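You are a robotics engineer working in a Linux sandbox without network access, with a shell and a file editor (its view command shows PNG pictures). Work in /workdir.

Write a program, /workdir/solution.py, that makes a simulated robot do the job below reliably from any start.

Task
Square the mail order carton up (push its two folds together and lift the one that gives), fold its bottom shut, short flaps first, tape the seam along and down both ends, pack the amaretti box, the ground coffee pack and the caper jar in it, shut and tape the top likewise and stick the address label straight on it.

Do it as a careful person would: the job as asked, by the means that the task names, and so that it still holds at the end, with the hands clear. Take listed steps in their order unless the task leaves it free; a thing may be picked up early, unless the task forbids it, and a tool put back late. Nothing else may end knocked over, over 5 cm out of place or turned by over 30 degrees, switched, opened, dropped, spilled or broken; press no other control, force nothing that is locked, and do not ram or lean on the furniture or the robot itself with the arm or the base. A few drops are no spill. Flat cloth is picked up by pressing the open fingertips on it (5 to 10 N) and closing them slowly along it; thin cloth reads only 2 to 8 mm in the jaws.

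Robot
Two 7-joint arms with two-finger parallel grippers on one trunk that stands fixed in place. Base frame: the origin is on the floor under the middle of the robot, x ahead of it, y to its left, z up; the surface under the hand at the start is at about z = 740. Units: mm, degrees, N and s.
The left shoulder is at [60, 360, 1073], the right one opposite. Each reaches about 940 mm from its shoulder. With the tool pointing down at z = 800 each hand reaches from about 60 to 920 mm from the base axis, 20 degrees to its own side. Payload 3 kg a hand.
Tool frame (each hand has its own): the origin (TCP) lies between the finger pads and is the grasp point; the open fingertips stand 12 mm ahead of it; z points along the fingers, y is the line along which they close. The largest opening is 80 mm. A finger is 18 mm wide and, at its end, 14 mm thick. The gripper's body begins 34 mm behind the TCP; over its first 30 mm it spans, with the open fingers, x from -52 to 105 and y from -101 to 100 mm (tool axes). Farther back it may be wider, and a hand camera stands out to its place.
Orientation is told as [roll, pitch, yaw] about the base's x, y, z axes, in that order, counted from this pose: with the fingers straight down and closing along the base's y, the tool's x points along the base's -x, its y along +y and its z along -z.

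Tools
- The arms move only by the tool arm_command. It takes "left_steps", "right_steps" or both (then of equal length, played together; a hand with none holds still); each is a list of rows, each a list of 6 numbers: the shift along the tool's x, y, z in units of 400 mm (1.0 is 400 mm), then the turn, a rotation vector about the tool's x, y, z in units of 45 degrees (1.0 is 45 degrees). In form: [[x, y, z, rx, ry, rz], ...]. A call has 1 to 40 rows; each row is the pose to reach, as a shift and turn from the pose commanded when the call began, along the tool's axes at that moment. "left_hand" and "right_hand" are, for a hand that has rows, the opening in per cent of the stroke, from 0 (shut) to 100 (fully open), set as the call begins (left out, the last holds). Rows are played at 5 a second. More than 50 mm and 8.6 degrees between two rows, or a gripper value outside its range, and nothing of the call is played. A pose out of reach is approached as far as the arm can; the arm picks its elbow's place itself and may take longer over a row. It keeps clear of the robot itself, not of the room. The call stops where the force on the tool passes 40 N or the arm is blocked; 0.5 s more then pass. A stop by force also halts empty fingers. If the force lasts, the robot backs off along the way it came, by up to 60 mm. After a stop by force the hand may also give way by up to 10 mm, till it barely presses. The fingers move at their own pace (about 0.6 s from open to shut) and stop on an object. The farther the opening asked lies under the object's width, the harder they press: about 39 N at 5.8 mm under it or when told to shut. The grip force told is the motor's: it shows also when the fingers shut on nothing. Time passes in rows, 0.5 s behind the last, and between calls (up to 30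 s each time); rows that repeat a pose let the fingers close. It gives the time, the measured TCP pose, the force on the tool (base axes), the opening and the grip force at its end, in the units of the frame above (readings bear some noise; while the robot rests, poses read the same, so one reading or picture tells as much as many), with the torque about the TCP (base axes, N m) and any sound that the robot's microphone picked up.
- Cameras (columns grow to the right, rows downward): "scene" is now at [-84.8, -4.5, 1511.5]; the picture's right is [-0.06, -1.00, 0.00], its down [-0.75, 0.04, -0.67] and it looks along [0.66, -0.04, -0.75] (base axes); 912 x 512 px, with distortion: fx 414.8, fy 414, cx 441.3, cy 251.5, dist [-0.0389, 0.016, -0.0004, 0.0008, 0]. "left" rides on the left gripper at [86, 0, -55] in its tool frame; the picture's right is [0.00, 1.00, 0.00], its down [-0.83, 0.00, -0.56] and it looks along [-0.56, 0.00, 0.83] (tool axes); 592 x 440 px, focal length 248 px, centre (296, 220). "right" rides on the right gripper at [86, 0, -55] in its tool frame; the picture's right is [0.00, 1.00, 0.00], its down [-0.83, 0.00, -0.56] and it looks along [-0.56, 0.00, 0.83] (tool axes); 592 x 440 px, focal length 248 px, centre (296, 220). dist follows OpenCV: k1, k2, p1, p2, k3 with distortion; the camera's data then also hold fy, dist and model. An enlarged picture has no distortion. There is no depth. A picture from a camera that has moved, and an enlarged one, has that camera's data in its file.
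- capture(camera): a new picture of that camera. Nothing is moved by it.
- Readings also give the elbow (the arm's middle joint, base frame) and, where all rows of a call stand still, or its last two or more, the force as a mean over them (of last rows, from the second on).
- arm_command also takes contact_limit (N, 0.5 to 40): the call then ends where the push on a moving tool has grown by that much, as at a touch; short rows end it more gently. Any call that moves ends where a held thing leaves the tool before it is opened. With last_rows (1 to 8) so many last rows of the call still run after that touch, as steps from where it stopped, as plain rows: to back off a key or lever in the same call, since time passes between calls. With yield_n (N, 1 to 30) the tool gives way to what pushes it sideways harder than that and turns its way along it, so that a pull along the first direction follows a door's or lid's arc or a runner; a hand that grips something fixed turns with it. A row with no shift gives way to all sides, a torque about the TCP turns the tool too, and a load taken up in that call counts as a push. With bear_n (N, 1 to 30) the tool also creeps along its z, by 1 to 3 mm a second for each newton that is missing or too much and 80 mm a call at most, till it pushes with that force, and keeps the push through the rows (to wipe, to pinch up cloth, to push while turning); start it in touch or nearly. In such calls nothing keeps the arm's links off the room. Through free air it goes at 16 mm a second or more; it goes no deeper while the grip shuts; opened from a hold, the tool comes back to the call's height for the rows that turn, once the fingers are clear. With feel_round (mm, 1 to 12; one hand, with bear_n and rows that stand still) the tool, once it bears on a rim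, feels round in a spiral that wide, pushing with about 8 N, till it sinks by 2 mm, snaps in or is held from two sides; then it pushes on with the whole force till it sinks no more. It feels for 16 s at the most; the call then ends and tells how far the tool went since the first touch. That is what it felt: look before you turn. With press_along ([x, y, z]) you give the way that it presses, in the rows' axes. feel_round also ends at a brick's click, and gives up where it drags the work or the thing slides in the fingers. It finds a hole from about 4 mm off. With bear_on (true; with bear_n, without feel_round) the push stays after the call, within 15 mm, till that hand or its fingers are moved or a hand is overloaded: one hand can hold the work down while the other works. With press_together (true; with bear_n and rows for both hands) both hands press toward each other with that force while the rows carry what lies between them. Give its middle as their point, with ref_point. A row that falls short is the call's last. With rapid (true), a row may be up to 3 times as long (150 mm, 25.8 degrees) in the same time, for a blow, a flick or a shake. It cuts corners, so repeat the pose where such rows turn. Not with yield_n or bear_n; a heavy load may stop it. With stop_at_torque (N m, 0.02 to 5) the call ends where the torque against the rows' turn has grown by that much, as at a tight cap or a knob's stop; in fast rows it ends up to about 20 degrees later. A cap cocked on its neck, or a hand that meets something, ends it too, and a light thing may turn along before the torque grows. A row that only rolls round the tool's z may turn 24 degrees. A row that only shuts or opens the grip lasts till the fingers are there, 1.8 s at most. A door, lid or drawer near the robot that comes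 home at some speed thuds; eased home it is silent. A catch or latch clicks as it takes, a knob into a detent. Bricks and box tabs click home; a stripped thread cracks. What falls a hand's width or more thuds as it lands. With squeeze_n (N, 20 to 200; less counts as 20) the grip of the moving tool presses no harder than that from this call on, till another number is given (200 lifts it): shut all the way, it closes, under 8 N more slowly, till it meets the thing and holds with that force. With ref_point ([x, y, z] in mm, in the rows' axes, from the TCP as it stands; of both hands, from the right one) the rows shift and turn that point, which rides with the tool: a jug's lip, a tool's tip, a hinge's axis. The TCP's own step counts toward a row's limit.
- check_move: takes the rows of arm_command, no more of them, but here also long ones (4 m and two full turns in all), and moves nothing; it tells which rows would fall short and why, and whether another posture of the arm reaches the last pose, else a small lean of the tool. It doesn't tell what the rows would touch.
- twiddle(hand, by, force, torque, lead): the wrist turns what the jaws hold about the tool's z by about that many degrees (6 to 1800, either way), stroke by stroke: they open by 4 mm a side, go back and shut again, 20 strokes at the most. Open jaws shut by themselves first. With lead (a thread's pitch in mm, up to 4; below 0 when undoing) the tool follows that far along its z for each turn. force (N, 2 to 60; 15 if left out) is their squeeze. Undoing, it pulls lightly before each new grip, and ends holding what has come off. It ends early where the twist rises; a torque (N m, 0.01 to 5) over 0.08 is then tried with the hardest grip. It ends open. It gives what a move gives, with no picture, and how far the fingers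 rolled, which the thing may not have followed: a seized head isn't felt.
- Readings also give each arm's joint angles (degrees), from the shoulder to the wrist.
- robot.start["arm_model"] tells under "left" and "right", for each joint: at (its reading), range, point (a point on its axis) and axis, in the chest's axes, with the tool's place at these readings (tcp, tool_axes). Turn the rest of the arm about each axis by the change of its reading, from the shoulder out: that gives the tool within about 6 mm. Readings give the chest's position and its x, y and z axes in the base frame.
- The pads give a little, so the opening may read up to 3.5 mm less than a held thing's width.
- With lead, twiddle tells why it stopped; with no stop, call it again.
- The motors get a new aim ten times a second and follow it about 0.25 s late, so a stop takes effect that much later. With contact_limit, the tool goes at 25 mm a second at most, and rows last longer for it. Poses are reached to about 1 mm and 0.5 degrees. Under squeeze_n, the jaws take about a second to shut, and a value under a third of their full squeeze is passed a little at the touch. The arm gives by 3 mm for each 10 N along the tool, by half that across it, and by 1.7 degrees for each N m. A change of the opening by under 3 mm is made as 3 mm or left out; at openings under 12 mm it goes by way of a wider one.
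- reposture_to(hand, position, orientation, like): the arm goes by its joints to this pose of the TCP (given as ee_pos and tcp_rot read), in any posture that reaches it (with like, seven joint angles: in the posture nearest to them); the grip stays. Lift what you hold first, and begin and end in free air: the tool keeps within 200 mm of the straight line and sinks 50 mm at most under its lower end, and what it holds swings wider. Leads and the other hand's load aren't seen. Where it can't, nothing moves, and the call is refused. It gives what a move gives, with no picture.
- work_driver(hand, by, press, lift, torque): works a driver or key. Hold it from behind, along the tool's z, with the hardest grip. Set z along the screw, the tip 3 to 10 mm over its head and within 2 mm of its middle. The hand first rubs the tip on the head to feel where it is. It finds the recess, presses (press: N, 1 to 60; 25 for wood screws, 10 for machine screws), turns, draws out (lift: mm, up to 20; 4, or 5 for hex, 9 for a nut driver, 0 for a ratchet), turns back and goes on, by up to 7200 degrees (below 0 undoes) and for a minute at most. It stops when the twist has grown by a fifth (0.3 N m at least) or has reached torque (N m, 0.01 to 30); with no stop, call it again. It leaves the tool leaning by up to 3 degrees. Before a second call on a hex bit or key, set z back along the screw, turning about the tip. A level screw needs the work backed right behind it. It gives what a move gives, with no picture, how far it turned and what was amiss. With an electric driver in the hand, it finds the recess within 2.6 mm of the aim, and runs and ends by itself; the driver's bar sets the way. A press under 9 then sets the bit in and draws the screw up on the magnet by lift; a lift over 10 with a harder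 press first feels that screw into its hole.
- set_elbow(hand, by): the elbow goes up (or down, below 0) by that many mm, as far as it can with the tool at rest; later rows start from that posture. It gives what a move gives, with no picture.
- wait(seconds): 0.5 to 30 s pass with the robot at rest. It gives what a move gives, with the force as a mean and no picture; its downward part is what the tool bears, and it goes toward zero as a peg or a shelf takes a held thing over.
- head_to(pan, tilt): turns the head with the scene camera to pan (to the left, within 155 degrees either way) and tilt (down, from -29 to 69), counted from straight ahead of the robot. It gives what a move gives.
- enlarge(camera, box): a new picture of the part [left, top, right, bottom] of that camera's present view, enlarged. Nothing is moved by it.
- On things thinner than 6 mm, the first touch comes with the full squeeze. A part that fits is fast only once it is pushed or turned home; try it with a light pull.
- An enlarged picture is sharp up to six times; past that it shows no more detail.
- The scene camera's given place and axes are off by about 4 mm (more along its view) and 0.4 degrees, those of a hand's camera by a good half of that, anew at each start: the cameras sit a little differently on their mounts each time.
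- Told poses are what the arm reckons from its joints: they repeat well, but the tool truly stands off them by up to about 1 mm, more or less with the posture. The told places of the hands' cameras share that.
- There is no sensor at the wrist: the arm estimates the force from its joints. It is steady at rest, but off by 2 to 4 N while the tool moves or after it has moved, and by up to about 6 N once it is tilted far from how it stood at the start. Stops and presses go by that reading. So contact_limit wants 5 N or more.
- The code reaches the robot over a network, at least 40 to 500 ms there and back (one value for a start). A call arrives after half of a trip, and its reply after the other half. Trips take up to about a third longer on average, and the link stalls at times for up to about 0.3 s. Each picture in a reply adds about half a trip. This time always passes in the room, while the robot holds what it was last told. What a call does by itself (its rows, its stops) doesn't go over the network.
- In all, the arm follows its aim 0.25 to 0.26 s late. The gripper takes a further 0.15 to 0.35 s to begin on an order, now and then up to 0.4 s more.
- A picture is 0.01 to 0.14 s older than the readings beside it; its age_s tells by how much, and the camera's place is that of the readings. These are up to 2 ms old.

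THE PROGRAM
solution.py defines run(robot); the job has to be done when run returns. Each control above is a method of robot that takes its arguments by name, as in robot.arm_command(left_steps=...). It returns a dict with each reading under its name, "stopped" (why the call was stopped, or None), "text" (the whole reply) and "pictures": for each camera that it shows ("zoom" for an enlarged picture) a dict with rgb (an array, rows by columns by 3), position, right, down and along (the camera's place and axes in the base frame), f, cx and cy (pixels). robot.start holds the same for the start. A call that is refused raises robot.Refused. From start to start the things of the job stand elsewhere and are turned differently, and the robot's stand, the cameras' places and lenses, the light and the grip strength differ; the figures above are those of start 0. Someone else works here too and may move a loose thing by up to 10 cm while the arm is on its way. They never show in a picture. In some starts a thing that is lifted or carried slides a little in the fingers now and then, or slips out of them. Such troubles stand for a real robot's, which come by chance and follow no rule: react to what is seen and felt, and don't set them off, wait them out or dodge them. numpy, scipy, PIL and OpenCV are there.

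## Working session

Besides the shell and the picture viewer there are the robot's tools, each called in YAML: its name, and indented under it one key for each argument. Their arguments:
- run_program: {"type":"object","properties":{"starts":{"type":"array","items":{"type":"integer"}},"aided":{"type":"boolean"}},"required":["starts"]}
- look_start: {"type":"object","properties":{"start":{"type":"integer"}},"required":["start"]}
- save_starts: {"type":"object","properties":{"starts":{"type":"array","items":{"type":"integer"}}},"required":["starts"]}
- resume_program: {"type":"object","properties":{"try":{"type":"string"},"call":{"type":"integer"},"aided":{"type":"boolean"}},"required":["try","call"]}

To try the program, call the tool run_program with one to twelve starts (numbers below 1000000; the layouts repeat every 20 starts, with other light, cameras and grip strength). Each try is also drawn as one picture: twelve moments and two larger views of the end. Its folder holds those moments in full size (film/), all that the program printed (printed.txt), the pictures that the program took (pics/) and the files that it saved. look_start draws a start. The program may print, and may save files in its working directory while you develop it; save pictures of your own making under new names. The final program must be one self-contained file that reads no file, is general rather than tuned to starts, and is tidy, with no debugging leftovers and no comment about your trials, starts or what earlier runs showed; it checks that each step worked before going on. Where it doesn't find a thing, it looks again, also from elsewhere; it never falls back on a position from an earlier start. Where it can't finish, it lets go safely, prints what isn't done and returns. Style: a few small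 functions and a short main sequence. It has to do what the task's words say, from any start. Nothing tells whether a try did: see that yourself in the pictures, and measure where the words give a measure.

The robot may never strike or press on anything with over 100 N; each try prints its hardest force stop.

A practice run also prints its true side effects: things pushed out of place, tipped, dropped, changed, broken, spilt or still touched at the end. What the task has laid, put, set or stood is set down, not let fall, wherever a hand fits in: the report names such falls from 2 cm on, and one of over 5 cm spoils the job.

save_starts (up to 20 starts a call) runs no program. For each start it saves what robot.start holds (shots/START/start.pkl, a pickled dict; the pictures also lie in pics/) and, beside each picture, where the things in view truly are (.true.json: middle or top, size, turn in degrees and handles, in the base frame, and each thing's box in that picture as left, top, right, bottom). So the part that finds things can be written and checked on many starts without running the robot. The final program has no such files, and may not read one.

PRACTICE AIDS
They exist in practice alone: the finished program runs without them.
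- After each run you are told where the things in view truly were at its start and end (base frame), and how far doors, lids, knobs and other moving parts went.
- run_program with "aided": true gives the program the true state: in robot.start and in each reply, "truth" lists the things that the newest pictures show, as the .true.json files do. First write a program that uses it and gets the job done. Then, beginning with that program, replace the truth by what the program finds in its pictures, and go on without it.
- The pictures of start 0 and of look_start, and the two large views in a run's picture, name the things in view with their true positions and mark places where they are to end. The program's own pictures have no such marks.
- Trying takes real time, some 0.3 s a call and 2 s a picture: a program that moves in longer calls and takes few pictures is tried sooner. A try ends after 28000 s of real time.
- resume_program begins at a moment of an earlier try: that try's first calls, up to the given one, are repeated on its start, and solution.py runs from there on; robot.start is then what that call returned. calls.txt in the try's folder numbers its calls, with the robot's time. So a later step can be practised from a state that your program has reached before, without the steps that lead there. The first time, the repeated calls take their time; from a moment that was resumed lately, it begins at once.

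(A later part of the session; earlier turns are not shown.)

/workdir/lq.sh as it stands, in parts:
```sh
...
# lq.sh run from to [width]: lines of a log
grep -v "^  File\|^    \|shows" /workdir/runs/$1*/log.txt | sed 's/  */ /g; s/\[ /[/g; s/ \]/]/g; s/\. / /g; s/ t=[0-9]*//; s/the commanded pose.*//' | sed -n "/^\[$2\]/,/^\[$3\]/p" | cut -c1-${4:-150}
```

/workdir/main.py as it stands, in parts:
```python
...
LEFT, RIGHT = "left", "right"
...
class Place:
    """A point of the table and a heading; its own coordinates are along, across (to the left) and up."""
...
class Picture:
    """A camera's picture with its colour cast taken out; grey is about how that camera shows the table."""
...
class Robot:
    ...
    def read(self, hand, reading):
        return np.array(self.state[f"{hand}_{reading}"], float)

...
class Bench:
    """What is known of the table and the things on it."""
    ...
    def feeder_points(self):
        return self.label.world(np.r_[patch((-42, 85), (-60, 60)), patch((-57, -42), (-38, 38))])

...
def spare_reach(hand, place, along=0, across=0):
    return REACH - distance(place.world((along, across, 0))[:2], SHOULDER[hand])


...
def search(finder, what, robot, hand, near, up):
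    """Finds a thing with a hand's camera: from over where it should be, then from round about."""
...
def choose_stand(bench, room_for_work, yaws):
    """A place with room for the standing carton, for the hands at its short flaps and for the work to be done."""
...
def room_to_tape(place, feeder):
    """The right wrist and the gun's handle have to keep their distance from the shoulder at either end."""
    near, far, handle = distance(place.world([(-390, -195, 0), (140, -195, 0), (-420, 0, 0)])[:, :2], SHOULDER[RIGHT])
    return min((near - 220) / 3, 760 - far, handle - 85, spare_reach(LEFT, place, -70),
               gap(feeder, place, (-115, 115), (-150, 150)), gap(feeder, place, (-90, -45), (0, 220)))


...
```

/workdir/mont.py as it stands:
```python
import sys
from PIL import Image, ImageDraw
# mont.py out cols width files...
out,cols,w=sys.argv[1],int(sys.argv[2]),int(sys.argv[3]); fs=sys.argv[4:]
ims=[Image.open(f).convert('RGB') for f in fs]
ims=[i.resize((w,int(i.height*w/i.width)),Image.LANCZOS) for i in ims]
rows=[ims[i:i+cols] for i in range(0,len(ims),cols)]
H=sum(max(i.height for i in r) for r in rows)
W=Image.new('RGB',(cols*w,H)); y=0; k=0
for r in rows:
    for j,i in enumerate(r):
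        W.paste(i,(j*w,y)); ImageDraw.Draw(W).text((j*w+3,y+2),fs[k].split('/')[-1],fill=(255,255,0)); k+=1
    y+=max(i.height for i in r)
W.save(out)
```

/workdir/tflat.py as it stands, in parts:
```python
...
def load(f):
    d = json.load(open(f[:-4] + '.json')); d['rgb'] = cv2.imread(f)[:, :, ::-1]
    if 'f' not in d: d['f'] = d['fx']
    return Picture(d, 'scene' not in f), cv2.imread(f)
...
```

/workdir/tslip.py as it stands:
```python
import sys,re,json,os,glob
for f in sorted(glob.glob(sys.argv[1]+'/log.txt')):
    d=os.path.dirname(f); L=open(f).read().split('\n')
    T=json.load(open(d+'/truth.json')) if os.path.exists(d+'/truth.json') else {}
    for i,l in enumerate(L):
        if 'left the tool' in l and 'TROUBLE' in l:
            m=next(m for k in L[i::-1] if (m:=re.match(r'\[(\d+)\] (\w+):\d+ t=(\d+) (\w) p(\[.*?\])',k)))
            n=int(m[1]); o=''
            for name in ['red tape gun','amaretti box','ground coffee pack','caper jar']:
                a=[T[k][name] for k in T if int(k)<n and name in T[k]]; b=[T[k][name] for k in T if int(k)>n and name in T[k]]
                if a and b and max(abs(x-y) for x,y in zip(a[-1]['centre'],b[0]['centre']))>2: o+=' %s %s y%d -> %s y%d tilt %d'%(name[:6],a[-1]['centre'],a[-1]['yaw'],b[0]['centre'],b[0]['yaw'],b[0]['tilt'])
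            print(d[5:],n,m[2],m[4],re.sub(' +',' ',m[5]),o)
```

resume_program:
  try: "095_start119"
  call: 131
  aided: true

```text
start 119: the program ran to its end; ended at 371 s after 16 calls; force stops 0; side effects: parcel gun is still touched; picture: runs/102_start119/film.png
truly, at the start (base frame, mm): mail order carton middle [571.0, -210.0, 742.0], turned -103.0 degrees; amaretti box middle [503.0, 119.0, 765.0], turned -88.0 degrees; mail order carton inside top [523.0, -200.0, 818.0], turned -103.0 degrees; ground coffee pack middle [558.0, -6.0, 762.0], turned -70.0 degrees; caper jar middle [537.0, 238.0, 770.0], turned 99.0 degrees; address label middle [733.0, -4.0, 815.0], turned -110.0 degrees; mail order carton back wall middle [538.0, -357.0, 751.0], turned to 178.0 degrees (shut 90.0, open 0.0); mail order carton back bottom flap middle [447.0, -336.0, 751.0], turned to 0.0 degrees (shut 90.0, open 0.0); mail order carton back top flap middle [630.0, -377.0, 751.0], turned to 0.0 degrees (shut 90.0, open 0.0); mail order carton left wall middle [579.0, -176.0, 748.0], turned to 2.0 degrees (shut 90.0, open 0.0); mail order carton right bottom flap middle [443.0, -371.0, 744.0], turned to -0.0 degrees (shut 90.0, open 0.0); mail order carton front bottom flap middle [480.0, -190.0, 742.0], turned to 0.0 degrees (shut 90.0, open 0.0); mail order carton left bottom flap middle [491.0, -156.0, 748.0], turned to 0.0 degrees (shut 90.0, open 0.0); mail order carton front top flap middle [663.0, -231.0, 742.0], turned to 0.0 degrees (shut 90.0, open 0.0); mail order carton left top flap middle [667.0, -196.0, 748.0], turned to 0.0 degrees (shut 90.0, open 0.0); label feeder middle [758.0, -12.0, 777.0], turned -110.0 degrees
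truly, at the end (base frame, mm): mail order carton middle [548.0, -113.0, 871.0], turned -153.0 degrees; amaretti box middle [503.0, 119.0, 765.0], turned -88.0 degrees; mail order carton inside top [583.0, -181.0, 921.0], turned -153.0 degrees; ground coffee pack middle [670.0, 160.0, 762.0], turned 0.0 degrees; caper jar middle [537.0, 238.0, 770.0], turned 99.0 degrees; red tape gun middle [341.0, -308.0, 993.0], turned 28.0 degrees; mail order carton front bottom flap middle [562.0, -140.0, 950.0], turned to 53.3 degrees (shut 90.0, open 0.0); mail order carton right bottom flap middle [515.0, -218.0, 922.0], turned to 91.3 degrees (shut 90.0, open 0.0); mail order carton right wall middle [481.0, -234.0, 871.0], turned to 87.4 degrees (shut 90.0, open 0.0); mail order carton back bottom flap middle [599.0, -225.0, 950.0], turned to 53.4 degrees (shut 90.0, open 0.0); mail order carton left bottom flap middle [645.0, -148.0, 924.0], turned to 88.9 degrees (shut 90.0, open 0.0); mail order carton front top flap middle [548.0, -114.0, 778.0], turned to 0.9 degrees (shut 90.0, open 0.0); mail order carton right top flap middle [482.0, -234.0, 782.0], turned to 1.2 degrees (shut 90.0, open 0.0); mail order carton left wall middle [680.0, -132.0, 871.0], turned to 87.4 degrees (shut 90.0, open 0.0); mail order carton back wall middle [613.0, -253.0, 871.0], turned to 92.6 degrees (shut 90.0, open 0.0); label feeder middle [758.0, -12.0, 777.0], turned -110.0 degrees
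truly, parts that move: mail order carton back wall turns from 90 (shut) to 0 (open) degrees: 178 at the start, 92.6 to 178 on the way, 92.6 at the end; mail order carton back bottom flap turns from 90 (shut) to 0 (open) degrees: 0 at the start, 0 to 88.2 on the way, 53.4 at the end; mail order carton back top flap turns from 90 (shut) to 0 (open) degrees: 0 at the start, 0 to 0 on the way, 0 at the end; mail order carton left wall turns from 90 (shut) to 0 (open) degrees: 2 at the start, 2 to 87.4 on the way, 87.4 at the end; mail order carton right bottom flap turns from 90 (shut) to 0 (open) degrees: -0 at the start, -0 to 94.9 on the way, 91.3 at the end; mail order carton front bottom flap turns from 90 (shut) to 0 (open) degrees: 0 at the start, 0 to 88.3 on the way, 53.3 at the end; mail order carton left bottom flap turns from 90 (shut) to 0 (open) degrees: 0 at the start, 0 to 93.9 on the way, 88.9 at the end; mail order carton front top flap turns from 90 (shut) to 0 (open) degrees: 0 at the start, 0 to 1.8 on the way, 0.9 at the end
start [511, -218, 943] [143, 80, 1218] [-94, -54, 128, 75, 43, 71, 59] [728, -107, 1137] [349, -349, 1225] [0, 48, 8, 55, 61, 105, 71]
left elbow 80 [512, -218, 942] [193, 123, 1253] [-113, -43, 160, 77, 16, 63, 71] [727, -106, 1136] [350, -349, 1224] [0, 48, 8, 54, 61, 106, 72]
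left elbow 80 [512, -218, 942] [193, 123, 1253] [-113, -43, 160, 77, 16, 63, 71] [727, -106, 1136] [349, -349, 1224] [0, 48, 8, 54, 61, 106, 72]
down [512, -218, 942] [193, 123, 1253] [-113, -43, 160, 77, 16, 63, 71] [726, -106, 1062] [355, -347, 1212] [0, 50, 8, 59, 59, 102, 65]
right elbow [512, -218, 943] [193, 123, 1253] [-113, -43, 160, 77, 16, 63, 71] [728, -106, 1135] [362, -420, 1183] [-25, 64, 66, 57, 16, 92, 86]
(140, -48, 0) [512, -218, 943] [193, 123, 1253] [-113, -43, 160, 77, 16, 63, 71] [726, -105, 1062] [365, -430, 1166] [-26, 66, 63, 62, 16, 88, 80]
(140, 25, 0) [512, -218, 943] [193, 123, 1253] [-113, -43, 159, 77, 16, 63, 71] [728, -106, 1135] [362, -420, 1182] [-25, 64, 66, 57, 16, 92, 86]
(103, 30, 10) [512, -218, 943] [193, 122, 1253] [-113, -43, 159, 77, 16, 63, 71] [666, -138, 1143] [303, -496, 1243] [-46, 53, 74, 87, 22, 80, 71]
(70, 30, 10) [512, -218, 943] [193, 122, 1253] [-113, -43, 159, 77, 16, 63, 71] [637, -153, 1144] [278, -518, 1257] [-53, 51, 77, 95, 23, 78, 70]
(-80, 30, 12) [433, -68, 1030] [105, 247, 1376] [-78, -10, 124, 117, 10, 58, 69] [498, -226, 1144] [140, -575, 1305] [-90, 45, 98, 125, 28, 78, 61]
(-160, 30, 11) [433, -68, 1030] [105, 247, 1376] [-78, -10, 124, 117, 10, 58, 69] [431, -262, 1144] [66, -593, 1302] [-108, 48, 108, 136, 26, 81, 62]
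(-160, -10, 50) [433, -68, 1030] [105, 247, 1376] [-78, -10, 124, 117, 10, 58, 69] [328, -316, 1063] [-80, -624, 1204] [-134, 69, 102, 160, 11, 75, 25]
(-160, -49, 62) [432, -68, 1030] [108, 250, 1377] [-80, -9, 128, 117, 9, 58, 70] [304, -329, 997] [-100, -623, 1182] [-137, 69, 88, 163, 1, 74, 8]
```

```bash
cd /workdir; cat tspot.py | head -30; cat > tplaces.py <<'E'
import pickle, glob, numpy as np
from main import *
def bench_from_shot(s):
    st = pickle.load(open('shots/%d/start.pkl' % s, 'rb')); p = Picture(st['pictures']['scene'], False)
    import json
    T = {t['name']: t for c in ('left','right','scene') for t in json.load(open('shots/%d/pics/000_%s.true.json' % (s, c)))}
    return p, T
if __name__ == '__main__':
    seen = {}
    for f in sorted(glob.glob('runs/0[6-9]*/after_make_room.pkl')):
        s = int(f.split('start')[1].split('/')[0]) % 20; seen[s] = f
    for s, f in sorted(seen.items()):
        d = pickle.load(open(f, 'rb')); P = lambda v: Place(*v) if isinstance(v, tuple) else {k: P(x) for k, x in v.items()} if isinstance(v, dict) else v
        d.pop('camera_error', None); d.pop('dropped_gun', None); b = Bench(**{k: P(v) for k, v in d.items()})
        sp = choose_stand(b, room_to_pack, yaws=[15]); t = choose_stand(b, room_to_tape, yaws=[16, 20, 24])
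        print(s, 'front %.0f' % b.front, sp, '%.0f' % spare_reach(LEFT, sp, 189), t, ['%.0f' % spare_reach(LEFT, Place(t.x, t.y, y), 189) for y in (t.yaw - 2, 24, 30)], 'room', ['%.0f' % room_to_tape(Place(t.x, t.y, y), b.feeder_points()) for y in (16, 20, 24, 27)])
E
python3 tplaces.py
```

```text
exec(open('tplan.py').read().split("if __name__")[0])
import pickle,glob
for s in range(20):
    b=bench_of(s)
    fs=sorted(f for k in range(0,100,20) for f in glob.glob('runs/0[6-9]*_start%d/after_make_room.pkl'%(s+k)))
    if fs: d=pickle.load(open(fs[-1],'rb')); b.leaflet=d['leaflet']; b.gun=Place(*d['gun']); b.label=Place(*d['label']); b.front=d['front']
    t0=time.time(); b.spot=spot=choose_stand(b,room_to_pack,[15]); p=choose_stand(b,room_to_tape,[16,20,24]); feeder,gun=b.feeder_points(),b.gun_points()
    near, far, handle = distance(p.world([(-390, -195, 0), (140, -195, 0), (-420, 0, 0)])[:, :2], SHOULDER[RIGHT])
    print(s,'*'*bool(fs),(spot.x,spot.y),(p.x,p.y,p.yaw),'near %d far %d handle %d'%(near,far,handle),np.round([room_to_pack(spot,feeder),room_to_tape(p,feeder),spare_reach(LEFT,p,-70),spare_reach(LEFT,p,189)+55,gap(feeder, p, (-115, 115), (-130, 130)), gap(feeder, p, (0, 190), (-40, 40))]).astype(int),'limit %.0f'%(23+(p.x+p.y-350)/15),'%.1fs'%(time.time()-t0))
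0 front 370 Place(x=550, y=-170, yaw=15) -52 Place(x=555, y=-170, yaw=24) ['-37', '-32', '-15'] room ['-6', '4', '14', '22']
1 front 322 Place(x=505, y=-215, yaw=15) -44 Place(x=560, y=-205, yaw=20) ['-73', '-56', '-39'] room ['2', '12', '13', '14']
2 front 514 Place(x=620, y=-105, yaw=15) -76 Place(x=620, y=-200, yaw=16) ['-129', '-103', '-85'] room ['12', '1', '-8', '-15']
3 front 370 Place(x=550, y=-170, yaw=15) -52 Place(x=555, y=-170, yaw=24) ['-37', '-32', '-15'] room ['-6', '4', '14', '22']
4 front 370 Place(x=525, y=-180, yaw=15) -38 Place(x=545, y=-180, yaw=24) ['-35', '-29', '-12'] room ['-7', '3', '13', '21']
5 front 374 Place(x=550, y=-170, yaw=15) -52 Place(x=555, y=-170, yaw=24) ['-37', '-32', '-15'] room ['-6', '4', '14', '22']
6 front 418 Place(x=550, y=-170, yaw=15) -52 Place(x=555, y=-170, yaw=24) ['-37', '-32', '-15'] room ['-6', '4', '14', '22']
7 front 470 Place(x=570, y=-160, yaw=15) -63 Place(x=575, y=-185, yaw=20) ['-73', '-57', '-40'] room ['3', '13', '23', '29']
8 front 514 Place(x=620, y=-105, yaw=15) -76 Place(x=620, y=-200, yaw=16) ['-129', '-103', '-85'] room ['12', '1', '-8', '-15']
9 front 370 Place(x=550, y=-170, yaw=15) -52 Place(x=555, y=-170, yaw=24) ['-37', '-32', '-15'] room ['-6', '4', '14', '22']
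10 front 322 Place(x=530, y=-170, yaw=15) -36 Place(x=535, y=-230, yaw=24) ['-57', '-51', '-33'] room ['-12', '-4', '15', '29']
11 front 518 Place(x=620, y=-105, yaw=15) -76 Place(x=620, y=-200, yaw=16) ['-129', '-103', '-85'] room ['12', '1', '-8', '-15']
12 front 418 Place(x=550, y=-170, yaw=15) -52 Place(x=555, y=-170, yaw=24) ['-37', '-32', '-15'] room ['-6', '4', '14', '22']
13 front 414 Place(x=550, y=-170, yaw=15) -52 Place(x=555, y=-170, yaw=24) ['-37', '-32', '-15'] room ['-6', '4', '14', '22']
14 front 370 Place(x=525, y=-190, yaw=15) -44 Place(x=555, y=-170, yaw=24) ['-37', '-32', '-15'] room ['-6', '4', '14', '14']
15 front 466 Place(x=570, y=-155, yaw=15) -60 Place(x=570, y=-190, yaw=20) ['-72', '-56', '-38'] room ['2', '12', '22', '30']
16 front 322 Place(x=550, y=-170, yaw=15) -52 Place(x=555, y=-170, yaw=24) ['-37', '-32', '-15'] room ['-6', '4', '14', '22']
17 front 426 Place(x=520, y=-205, yaw=15) -49 Place(x=545, y=-195, yaw=24) ['-44', '-38', '-21'] room ['-4', '6', '12', '15']
18 front 466 Place(x=565, y=-160, yaw=15) -58 Place(x=570, y=-190, yaw=20) ['-72', '-56', '-38'] room ['2', '12', '22', '30']
19 front 418 Place(x=550, y=-170, yaw=15) -52 Place(x=570, y=-190, yaw=20) ['-72', '-56', '-38'] room ['2', '12', '22', '30']
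```

```bash
cd /workdir; sed -n '262,400p' runs/095_start117/log.txt | grep -v "push \|shows\|hold_long\| rest:\|search:\|let_go" | sed 's/  */ /g; s/\[ /[/g; s/ \]/]/g; s/\. / /g; s/ t=[0-9]*//; s/the commanded pose.*//; s/bbf.*rw=87//' | cut -c1-200
```

```text
[188] run_tape:1285 r p[609.1 -140.7 1125.] r[30 69 -54] F[-1.9 0.3 5.3] T[27 -10 -53] o22.1 g23 e1375 
[189] run_tape:1286 l p[468 -160.3 968.5] r[0 0 8] F[0.3 -0.9 0.2] T[5 -7 4] o32.5 g0 e1316 
[190] run_tape:1287 l p[445.5 8.5 1027.6] r[0 0 8] F[2.1 -0.1 1.5] T[2 1 -16] o80.1 g0 e1391 
[191] run_tape:1288 r p[454.4 -163.1 1125.] r[35 68 -49] F[-2 2 7.6] T[34 -16 -47] o22.1 g22 e1399 
[192] run_tape:1289 l p[555.3 -58.4 989.1] r[0 -40 -82] F[1.7 -1.4 0.] T[-2 -3 -13] o80.1 g0 e1349 
[193] run_tape:1290 l p[558.6 -88.4 954.3] r[0 -40 -82] F[1.6 -2.2 0.] T[-1 -4 -18] o80.1 g0 e1325 
[194] run_tape:1291 l p[559.1 -88.3 944.4] r[0 -40 -82] F[-1.8 -0.5 13.8] T[-15 -9 -8] o79.8 g0 e1320 
[195] run_tape:1292 r p[325.5 -180.4 1079.9] r[68 50 -20] F[-3.6 0.4 -2.5] T[4 5 -54] o22.1 g22 e1353 
[196] run_tape:1292 r p[321.5 -181.5 1077.9] r[69 48 -19] F[-4 0.5 -2.7] T[-9 26 -68] o22.1 g23 e1320 
[197] using_gun:1211 r p[321.5 -331 1198.6] r[69 48 -19] F[-3.7 1.6 -2.5] T[-2 33 -61] o22.1 g23 e1363 
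[198] return_gun:1192 r p[603.6 -604.1 801.3] r[-1 -18 32] F[-0.9 0.6 -3.3] T[-10 33 -11] o22.1 g22 e1295 
[199] return_gun:1193 r p[602.8 -604.4 771.] r[0 -18 32] F[-1.5 0.9 -3.5] T[-14 12 -16] o22.1 g22 e1277 
[200] release_gun:1113 r p[603.2 -604.8 770.8] r[0 -18 32] F[-2.8 0.2 0.] T[25 -30 -17] o52.0 g0 e1277 
[201] release_gun:1114 r p[603.3 -604.7 830.6] r[0 -18 32] F[-1.9 -0.2 -0.5] T[28 -19 -20] o52.0 g0 e1312 
!! TROUBLE <run_path>.OutOfReach: a pose is out of reach
[203] picture scene  C[536.5 -151.5 871.] yaw 8.0 
[211] picture right  C[536.5 -149 871.] yaw 8.2 
 saw carton (537.8 -148.2 7.9) [87.8 80.4 80.6] match 0.97
[221] picture right  C[536.5 -149 871.] yaw 8.2 
 held at (537.8 -150.2 7.9) match 0.91
[223] picture right  C[536.5 -149.5 871.] yaw 8.0 
 saw tape gun (629.4 -569.3 31.8) match 0.54
[224] grasp_gun:1105 r p[604 -604.7 830.3] r[0 -18 32] F[-2.2 -0.6 1.5] T[9 -6 7] o58.0 g0 e1311 
[225] grasp_gun:1106 r p[603.9 -605.4 770.5] r[0 -18 32] F[-2.4 -0.2 0.5] T[20 -6 16] o58.0 g0 e1276 
[226] grasp_gun:1107 r p[603.7 -605.4 770.7] r[0 -18 32] F[-3.4 1 2.9] T[23 23 1] o22.1 g23 e1277 
[227] picture right  I[540.0, -149.0, 921.0] -172.0 
[228] using_gun:1206 r p[603.9 -605.4 835.6] r[0 -18 32] F[-1.7 -0.7 0.4] T[30 -19 -21] o0.0 g18 e1315 
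!! TROUBLE <run_path>.Trouble: the arm was stopped: stopped in row 7 (right hand): the held thing left the tool; 
[229] picture scene  C[536.5 -149.5 871.] yaw 8.0 
[237] picture right bbf=90 bw=92 
 saw tape gun (578.5 -647.8 37.8) True err -55.5 -64.8 -0.2 match 0.72
[239] picture right bw=92 
 saw tape gun (578.3 -648.2 38.1) True err -55.7 -65.2 0.1 match 0.52
[241] picture right  C[536 -147.5 871.] yaw 7.9 
 saw carton (536.5 -146.2 7.9) [87.4 61.5 78.4] match 0.97
[251] picture right  C[535 -146.5 871.] yaw 7.9 
 held at (536.5 -145.0 8.2) match 0.92
[253] picture right  C[535.5 -147.5 871.] yaw 8.0 
 saw tape gun (634.2 -582.1 37.2) err 0.2 0.9 -0.8 match 0.54
[254] grasp_gun:1105 r p[612.3 -619.5 829.2] r[0 -18 37] F[-2.6 0 0.8] T[6 -18 -25] o57.5 g0 e1303 
[255] grasp_gun:1106 r p[612.4 -619.7 768.8] r[0 -18 37] F[-1.8 0.8 1.3] T[3 -21 -12] o57.5 g0 e1267 
[256] grasp_gun:1107 r p[612.3 -619.3 769.1] r[0 -18 37] F[-2.4 2.1 1.9] T[4 -56 15] o22.1 g22 e1268 
[257] picture right  C[535 -147 871.] yaw 7.7 
[258] using_gun:1206 r p[611.8 -619.2 838.7] r[0 -18 37] F[-3.2 0.3 0.] T[26 -17 -22] o0.0 g17 e1308 
!! TROUBLE <run_path>.Trouble: the arm was stopped: stopped in row 7 (right hand): the held thing left the tool; 
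[259] picture scene  C[535 -147 871.] yaw 7.7 
[267] picture right bbf=90 bw=92 
 saw tape gun (567.8 -649.1 29.6) True err -63.2 -57.1 -0.4 match 0.70
[269] picture right bw=92 
 saw tape gun (568.0 -649.3 30.4) True err -63.0 -57.3 0.4 match 0.53
[271] picture right  C[535 -145.5 871.] yaw 7.9 
 saw carton (536.5 -144.2 7.9) [87 85.2 79.] match 0.97
[281] picture right  C[535 -145.5 871.] yaw 7.9 
 held at (536.0 -144.2 7.9) match 0.91
[283] picture right  C[535 -145.5 871.] yaw 7.9 
 saw tape gun (631.2 -591.7 29.8) err 0.2 0.3 -0.2 match 0.55
[284] grasp_gun:1105 r p[604.4 -625.4 828.6] r[0 -18 30] F[-1.7 0.1 -0.1] T[13 -10 -19] o58.0 g0 e1306 
[285] grasp_gun:1106 r p[605.1 -625.5 769.4] r[0 -18 30] F[-1.8 0.4 1.4] T[1 4 -4] o58.0 g0 e1269 
[286] grasp_gun:1107 r p[605 -625.5 769.2] r[0 -18 30] F[-2 1.2 1.1] T[8 -30 8] o22.1 g23 e1270 
[287] picture right  C[535 -145.5 871.] yaw 7.9 
[288] using_gun:1206 r p[604.9 -625 838.8] r[0 -18 30] F[-2.8 0.6 -4.3] T[14 18 -2] o22.1 g22 e1310 
[289] run_tape:1278 r p[588.6 -591.6 863.] r[17 -19 13] F[-1.5 -0.3 0.7] T[19 -12 -7] o0.0 g17 e1326 
!! TROUBLE <run_path>.Trouble: the arm was stopped: stopped in row 4 (right hand): the held thing left the tool; 
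[290] picture scene  C[535 -145.5 871.] yaw 7.9 
```

```bash
cd /workdir; python3 mont.py v/m.png 2 700 runs/095_start117/p203_scene.png runs/095_start117/p223_right.png runs/095_start117/p227_right.png runs/095_start117/p229_scene.png; python3 tslip.py 'runs/095*' | head -40
```

```text
095_start101 37 carrying l [ 534.6 -122.6 810.9] 
095_start112 150 run_tape r [ 608.4 -488.4 942.6]  red ta [615.0, -595.0, 769.0] y17 -> [686.0, -452.0, 769.0] y-51 tilt 0
095_start112 476 return_gun r [ 584.2 -620. 800. ]  red ta [617.0, -591.0, 769.0] y16 -> [617.0, -594.0, 769.0] y18 tilt 0 amaret [494.0, -182.0, 772.0] y-155 -> [494.0, -179.0, 772.0] y-155 tilt 0 ground [598.0, -135.0, 770.0] y-156 -> [598.0, -132.0, 770.0] y-156 tilt 0 caper  [571.0, -214.0, 773.0] y-22 -> [572.0, -211.0, 773.0] y-22 tilt 0
095_start115 131 run_tape r [ 641. -675.1 870.1]  red ta [682.0, -714.0, 769.0] y7 -> [701.0, -695.0, 769.0] y8 tilt 0
095_start115 396 run_tape r [ 642. -689.8 863.3]  red ta [686.0, -714.0, 769.0] y6 -> [660.0, -675.0, 769.0] y-17 tilt 0
095_start116 303 carrying l [427.2 280.8 809.9] 
095_start117 228 using_gun r [ 603.9 -605.4 835.6]  red ta [629.0, -569.0, 769.0] y32 -> [634.0, -583.0, 769.0] y38 tilt 0
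095_start117 258 using_gun r [ 611.8 -619.2 838.7]  red ta [633.0, -581.0, 769.0] y37 -> [631.0, -592.0, 769.0] y30 tilt 0
095_start117 289 run_tape r [ 588.6 -591.6 863. ]  red ta [630.0, -591.0, 769.0] y30 -> [623.0, -593.0, 769.0] y26 tilt 0
```

View /workdir/v/m.png

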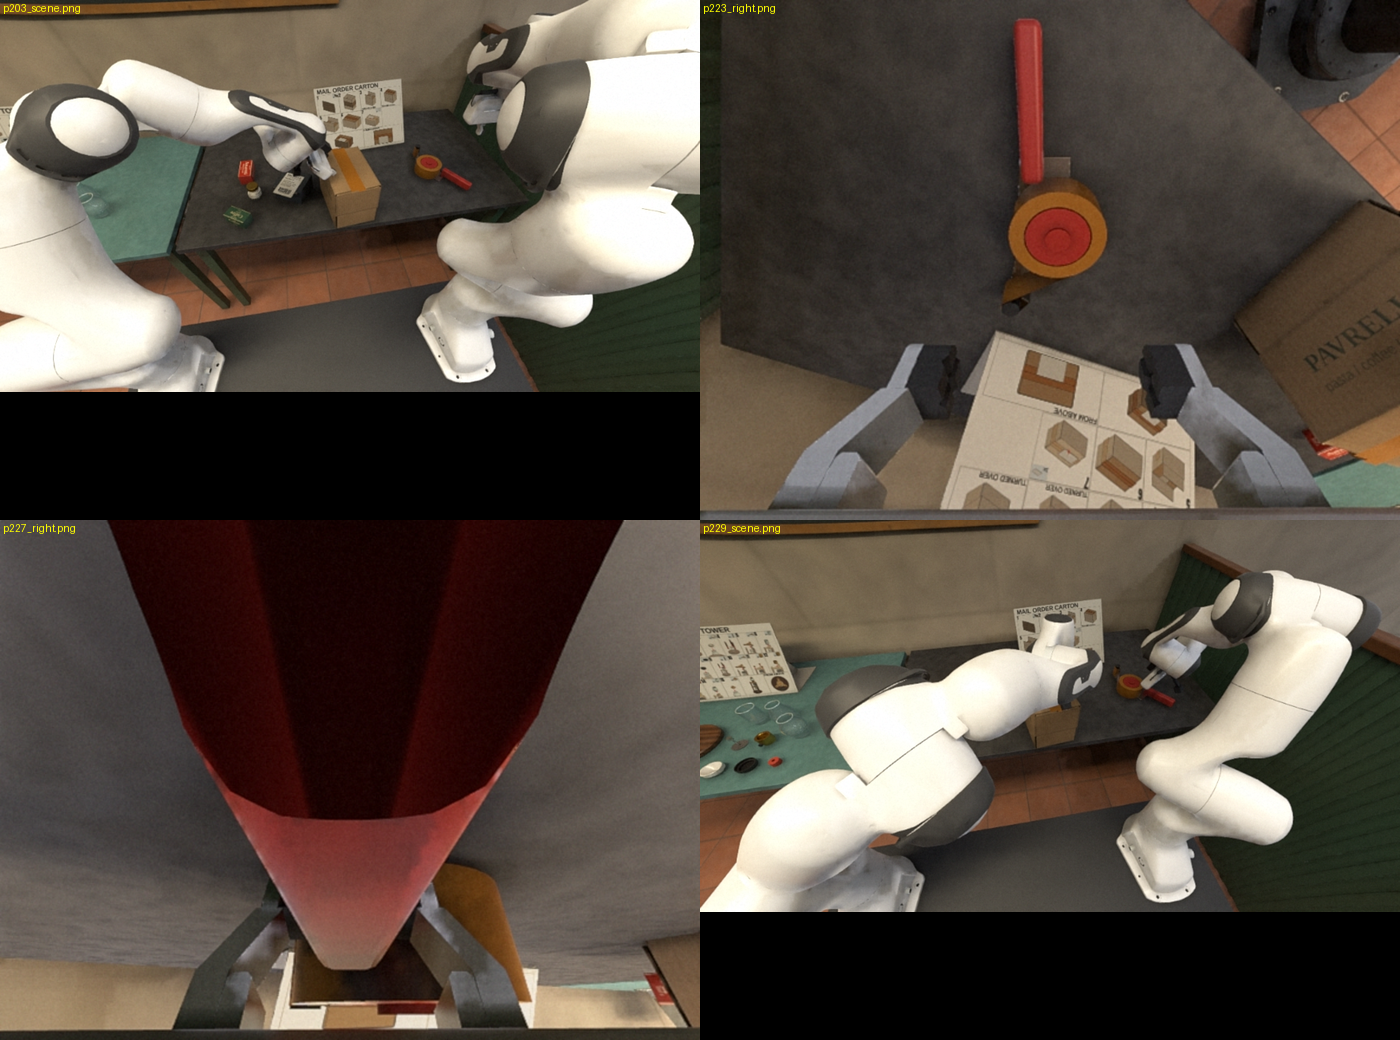

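```bash
cd /workdir; python3 - <<'E'
import glob,re,collections
D=collections.defaultdict(lambda:[0,0,0,[]])
for f in sorted(glob.glob('runs/*/log.txt')):
    s=int(f.split('start')[1].split('/')[0]); L=open(f).read().split('\n')
    for i,l in enumerate(L):
        m=re.search(r'(using_gun|take_gun|tape_seam):\d+ .* o(2\d\.\d|0\.0) g(\d+)',l)
        if re.search(r'grasp_gun:\d+ .* o2[12]\.\d g(\d+)',l):
            D[s][0]=max(D[s][0],int(re.search(r' g(\d+)',l).group(1))); D[s][1]+=1
        if 'held thing left' in l and l.startswith('['):
            w=l.split()[1].split(':')[0]
            if w in('using_gun','run_tape','return_gun','take_gun','swing_gun'): D[s][2]+=1; D[s][3].append(f[5:8]+w[:3])
            else: D[s][3].append(f[5:8]+'*'+w[:5])
for s,v in sorted(D.items(), key=lambda kv:kv[1][0]):
    if v[0]: print(s,v)
E
```

```text
71 [20, 18, 0, []]
47 [20, 8, 0, []]
29 [21, 2, 0, []]
41 [21, 14, 0, []]
45 [22, 2, 0, []]
50 [22, 2, 0, []]
16 [23, 1, 0, []]
107 [23, 2, 0, []]
115 [23, 4, 0, []]
117 [23, 4, 0, []]
7 [24, 2, 0, []]
26 [24, 9, 0, []]
37 [24, 2, 0, []]
58 [24, 2, 0, []]
114 [24, 2, 0, []]
116 [24, 2, 0, []]
18 [25, 1, 0, []]
55 [25, 2, 0, []]
112 [25, 5, 0, []]
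15 [26, 4, 0, []]
59 [26, 2, 0, []]
64 [26, 2, 0, []]
20 [27, 2, 0, []]
32 [27, 2, 0, []]
77 [28, 2, 0, []]
11 [29, 3, 0, []]
40 [29, 2, 0, []]
118 [30, 2, 0, []]
1 [32, 2, 0, []]
101 [32, 2, 0, []]
36 [35, 2, 0, []]
27 [35, 2, 0, []]
30 [35, 2, 0, []]
62 [35, 2, 0, []]
68 [35, 2, 0, []]
39 [36, 2, 0, []]
34 [36, 2, 0, []]
38 [37, 3, 0, []]
33 [37, 2, 0, []]
44 [37, 2, 0, []]
111 [37, 6, 0, []]
78 [38, 2, 0, []]
0 [39, 1, 0, []]
23 [39, 2, 0, []]
48 [39, 2, 0, []]
28 [40, 3, 0, []]
79 [40, 2, 0, []]
119 [40, 1, 0, []]
19 [41, 1, 0, []]
46 [41, 2, 0, []]
21 [42, 3, 0, []]
31 [42, 6, 0, []]
42 [42, 2, 0, []]
54 [42, 2, 0, []]
108 [42, 2, 0, []]
22 [43, 1, 0, []]
102 [43, 6, 0, []]
51 [44, 6, 0, []]
57 [46, 2, 0, []]
```

```bash
cd /workdir; python3 - <<'E'
import glob,re,collections
D=collections.defaultdict(lambda:[0,0,0,[]])
for f in sorted(glob.glob('runs/*/log.txt')):
    s=int(f.split('start')[1].split('/')[0]); L=open(f).read().split('\n'); last=''
    for i,l in enumerate(L):
        if re.search(r'grasp_gun:\d+ .* o2[12]\.\d g(\d+)',l):
            D[s][0]=max(D[s][0],int(re.search(r' g(\d+)',l).group(1))); D[s][1]+=1
        if l.startswith('[') and re.search('held thing|left the tool|left the$|held$', l) or (l.startswith('[') and 'stopped in row' in l and re.search(r' o0\.0', l)):
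            w=l.split()[1].split(':')[0]
            if w in('using_gun','run_tape','return_gun','take_gun','swing_gun'): D[s][2]+=1; D[s][3].append(f[5:8]+w[:3])
            else: D[s][3].append(f[5:8]+'*'+w[:5])
        elif l.startswith('[') and re.search(r'(using_gun|run_tape|return_gun):\d+ t=\d+ r .* o0\.0', l) and not re.search(r'o0\.0', last): D[s][2]+=1; D[s][3].append(f[5:8]+l.split()[1][:3])
        if l.startswith('['): last=l
for s,v in sorted(D.items(), key=lambda kv:kv[1][0]):
    if v[3]: print(s,v)
E
grep "^\[228\]" runs/095_start117/log.txt
```

```text
2 [0, 0, 1, ['062run']]
8 [0, 0, 1, ['069run']]
47 [20, 8, 1, ['088ret']]
115 [23, 4, 2, ['095run', '095run']]
117 [23, 4, 3, ['095usi', '095usi', '095run']]
112 [25, 5, 2, ['095run', '095ret']]
15 [26, 4, 2, ['072usi', '072usi']]
38 [37, 3, 1, ['073usi']]
28 [40, 3, 1, ['074usi']]
[228] using_gun:1206 t=571 r p[ 603.9 -605.4  835.6] r[  0 -18  32] F[-1.7 -0.7  0.4] T[ 30 -19 -21] o0.0 g18 e1315  
```

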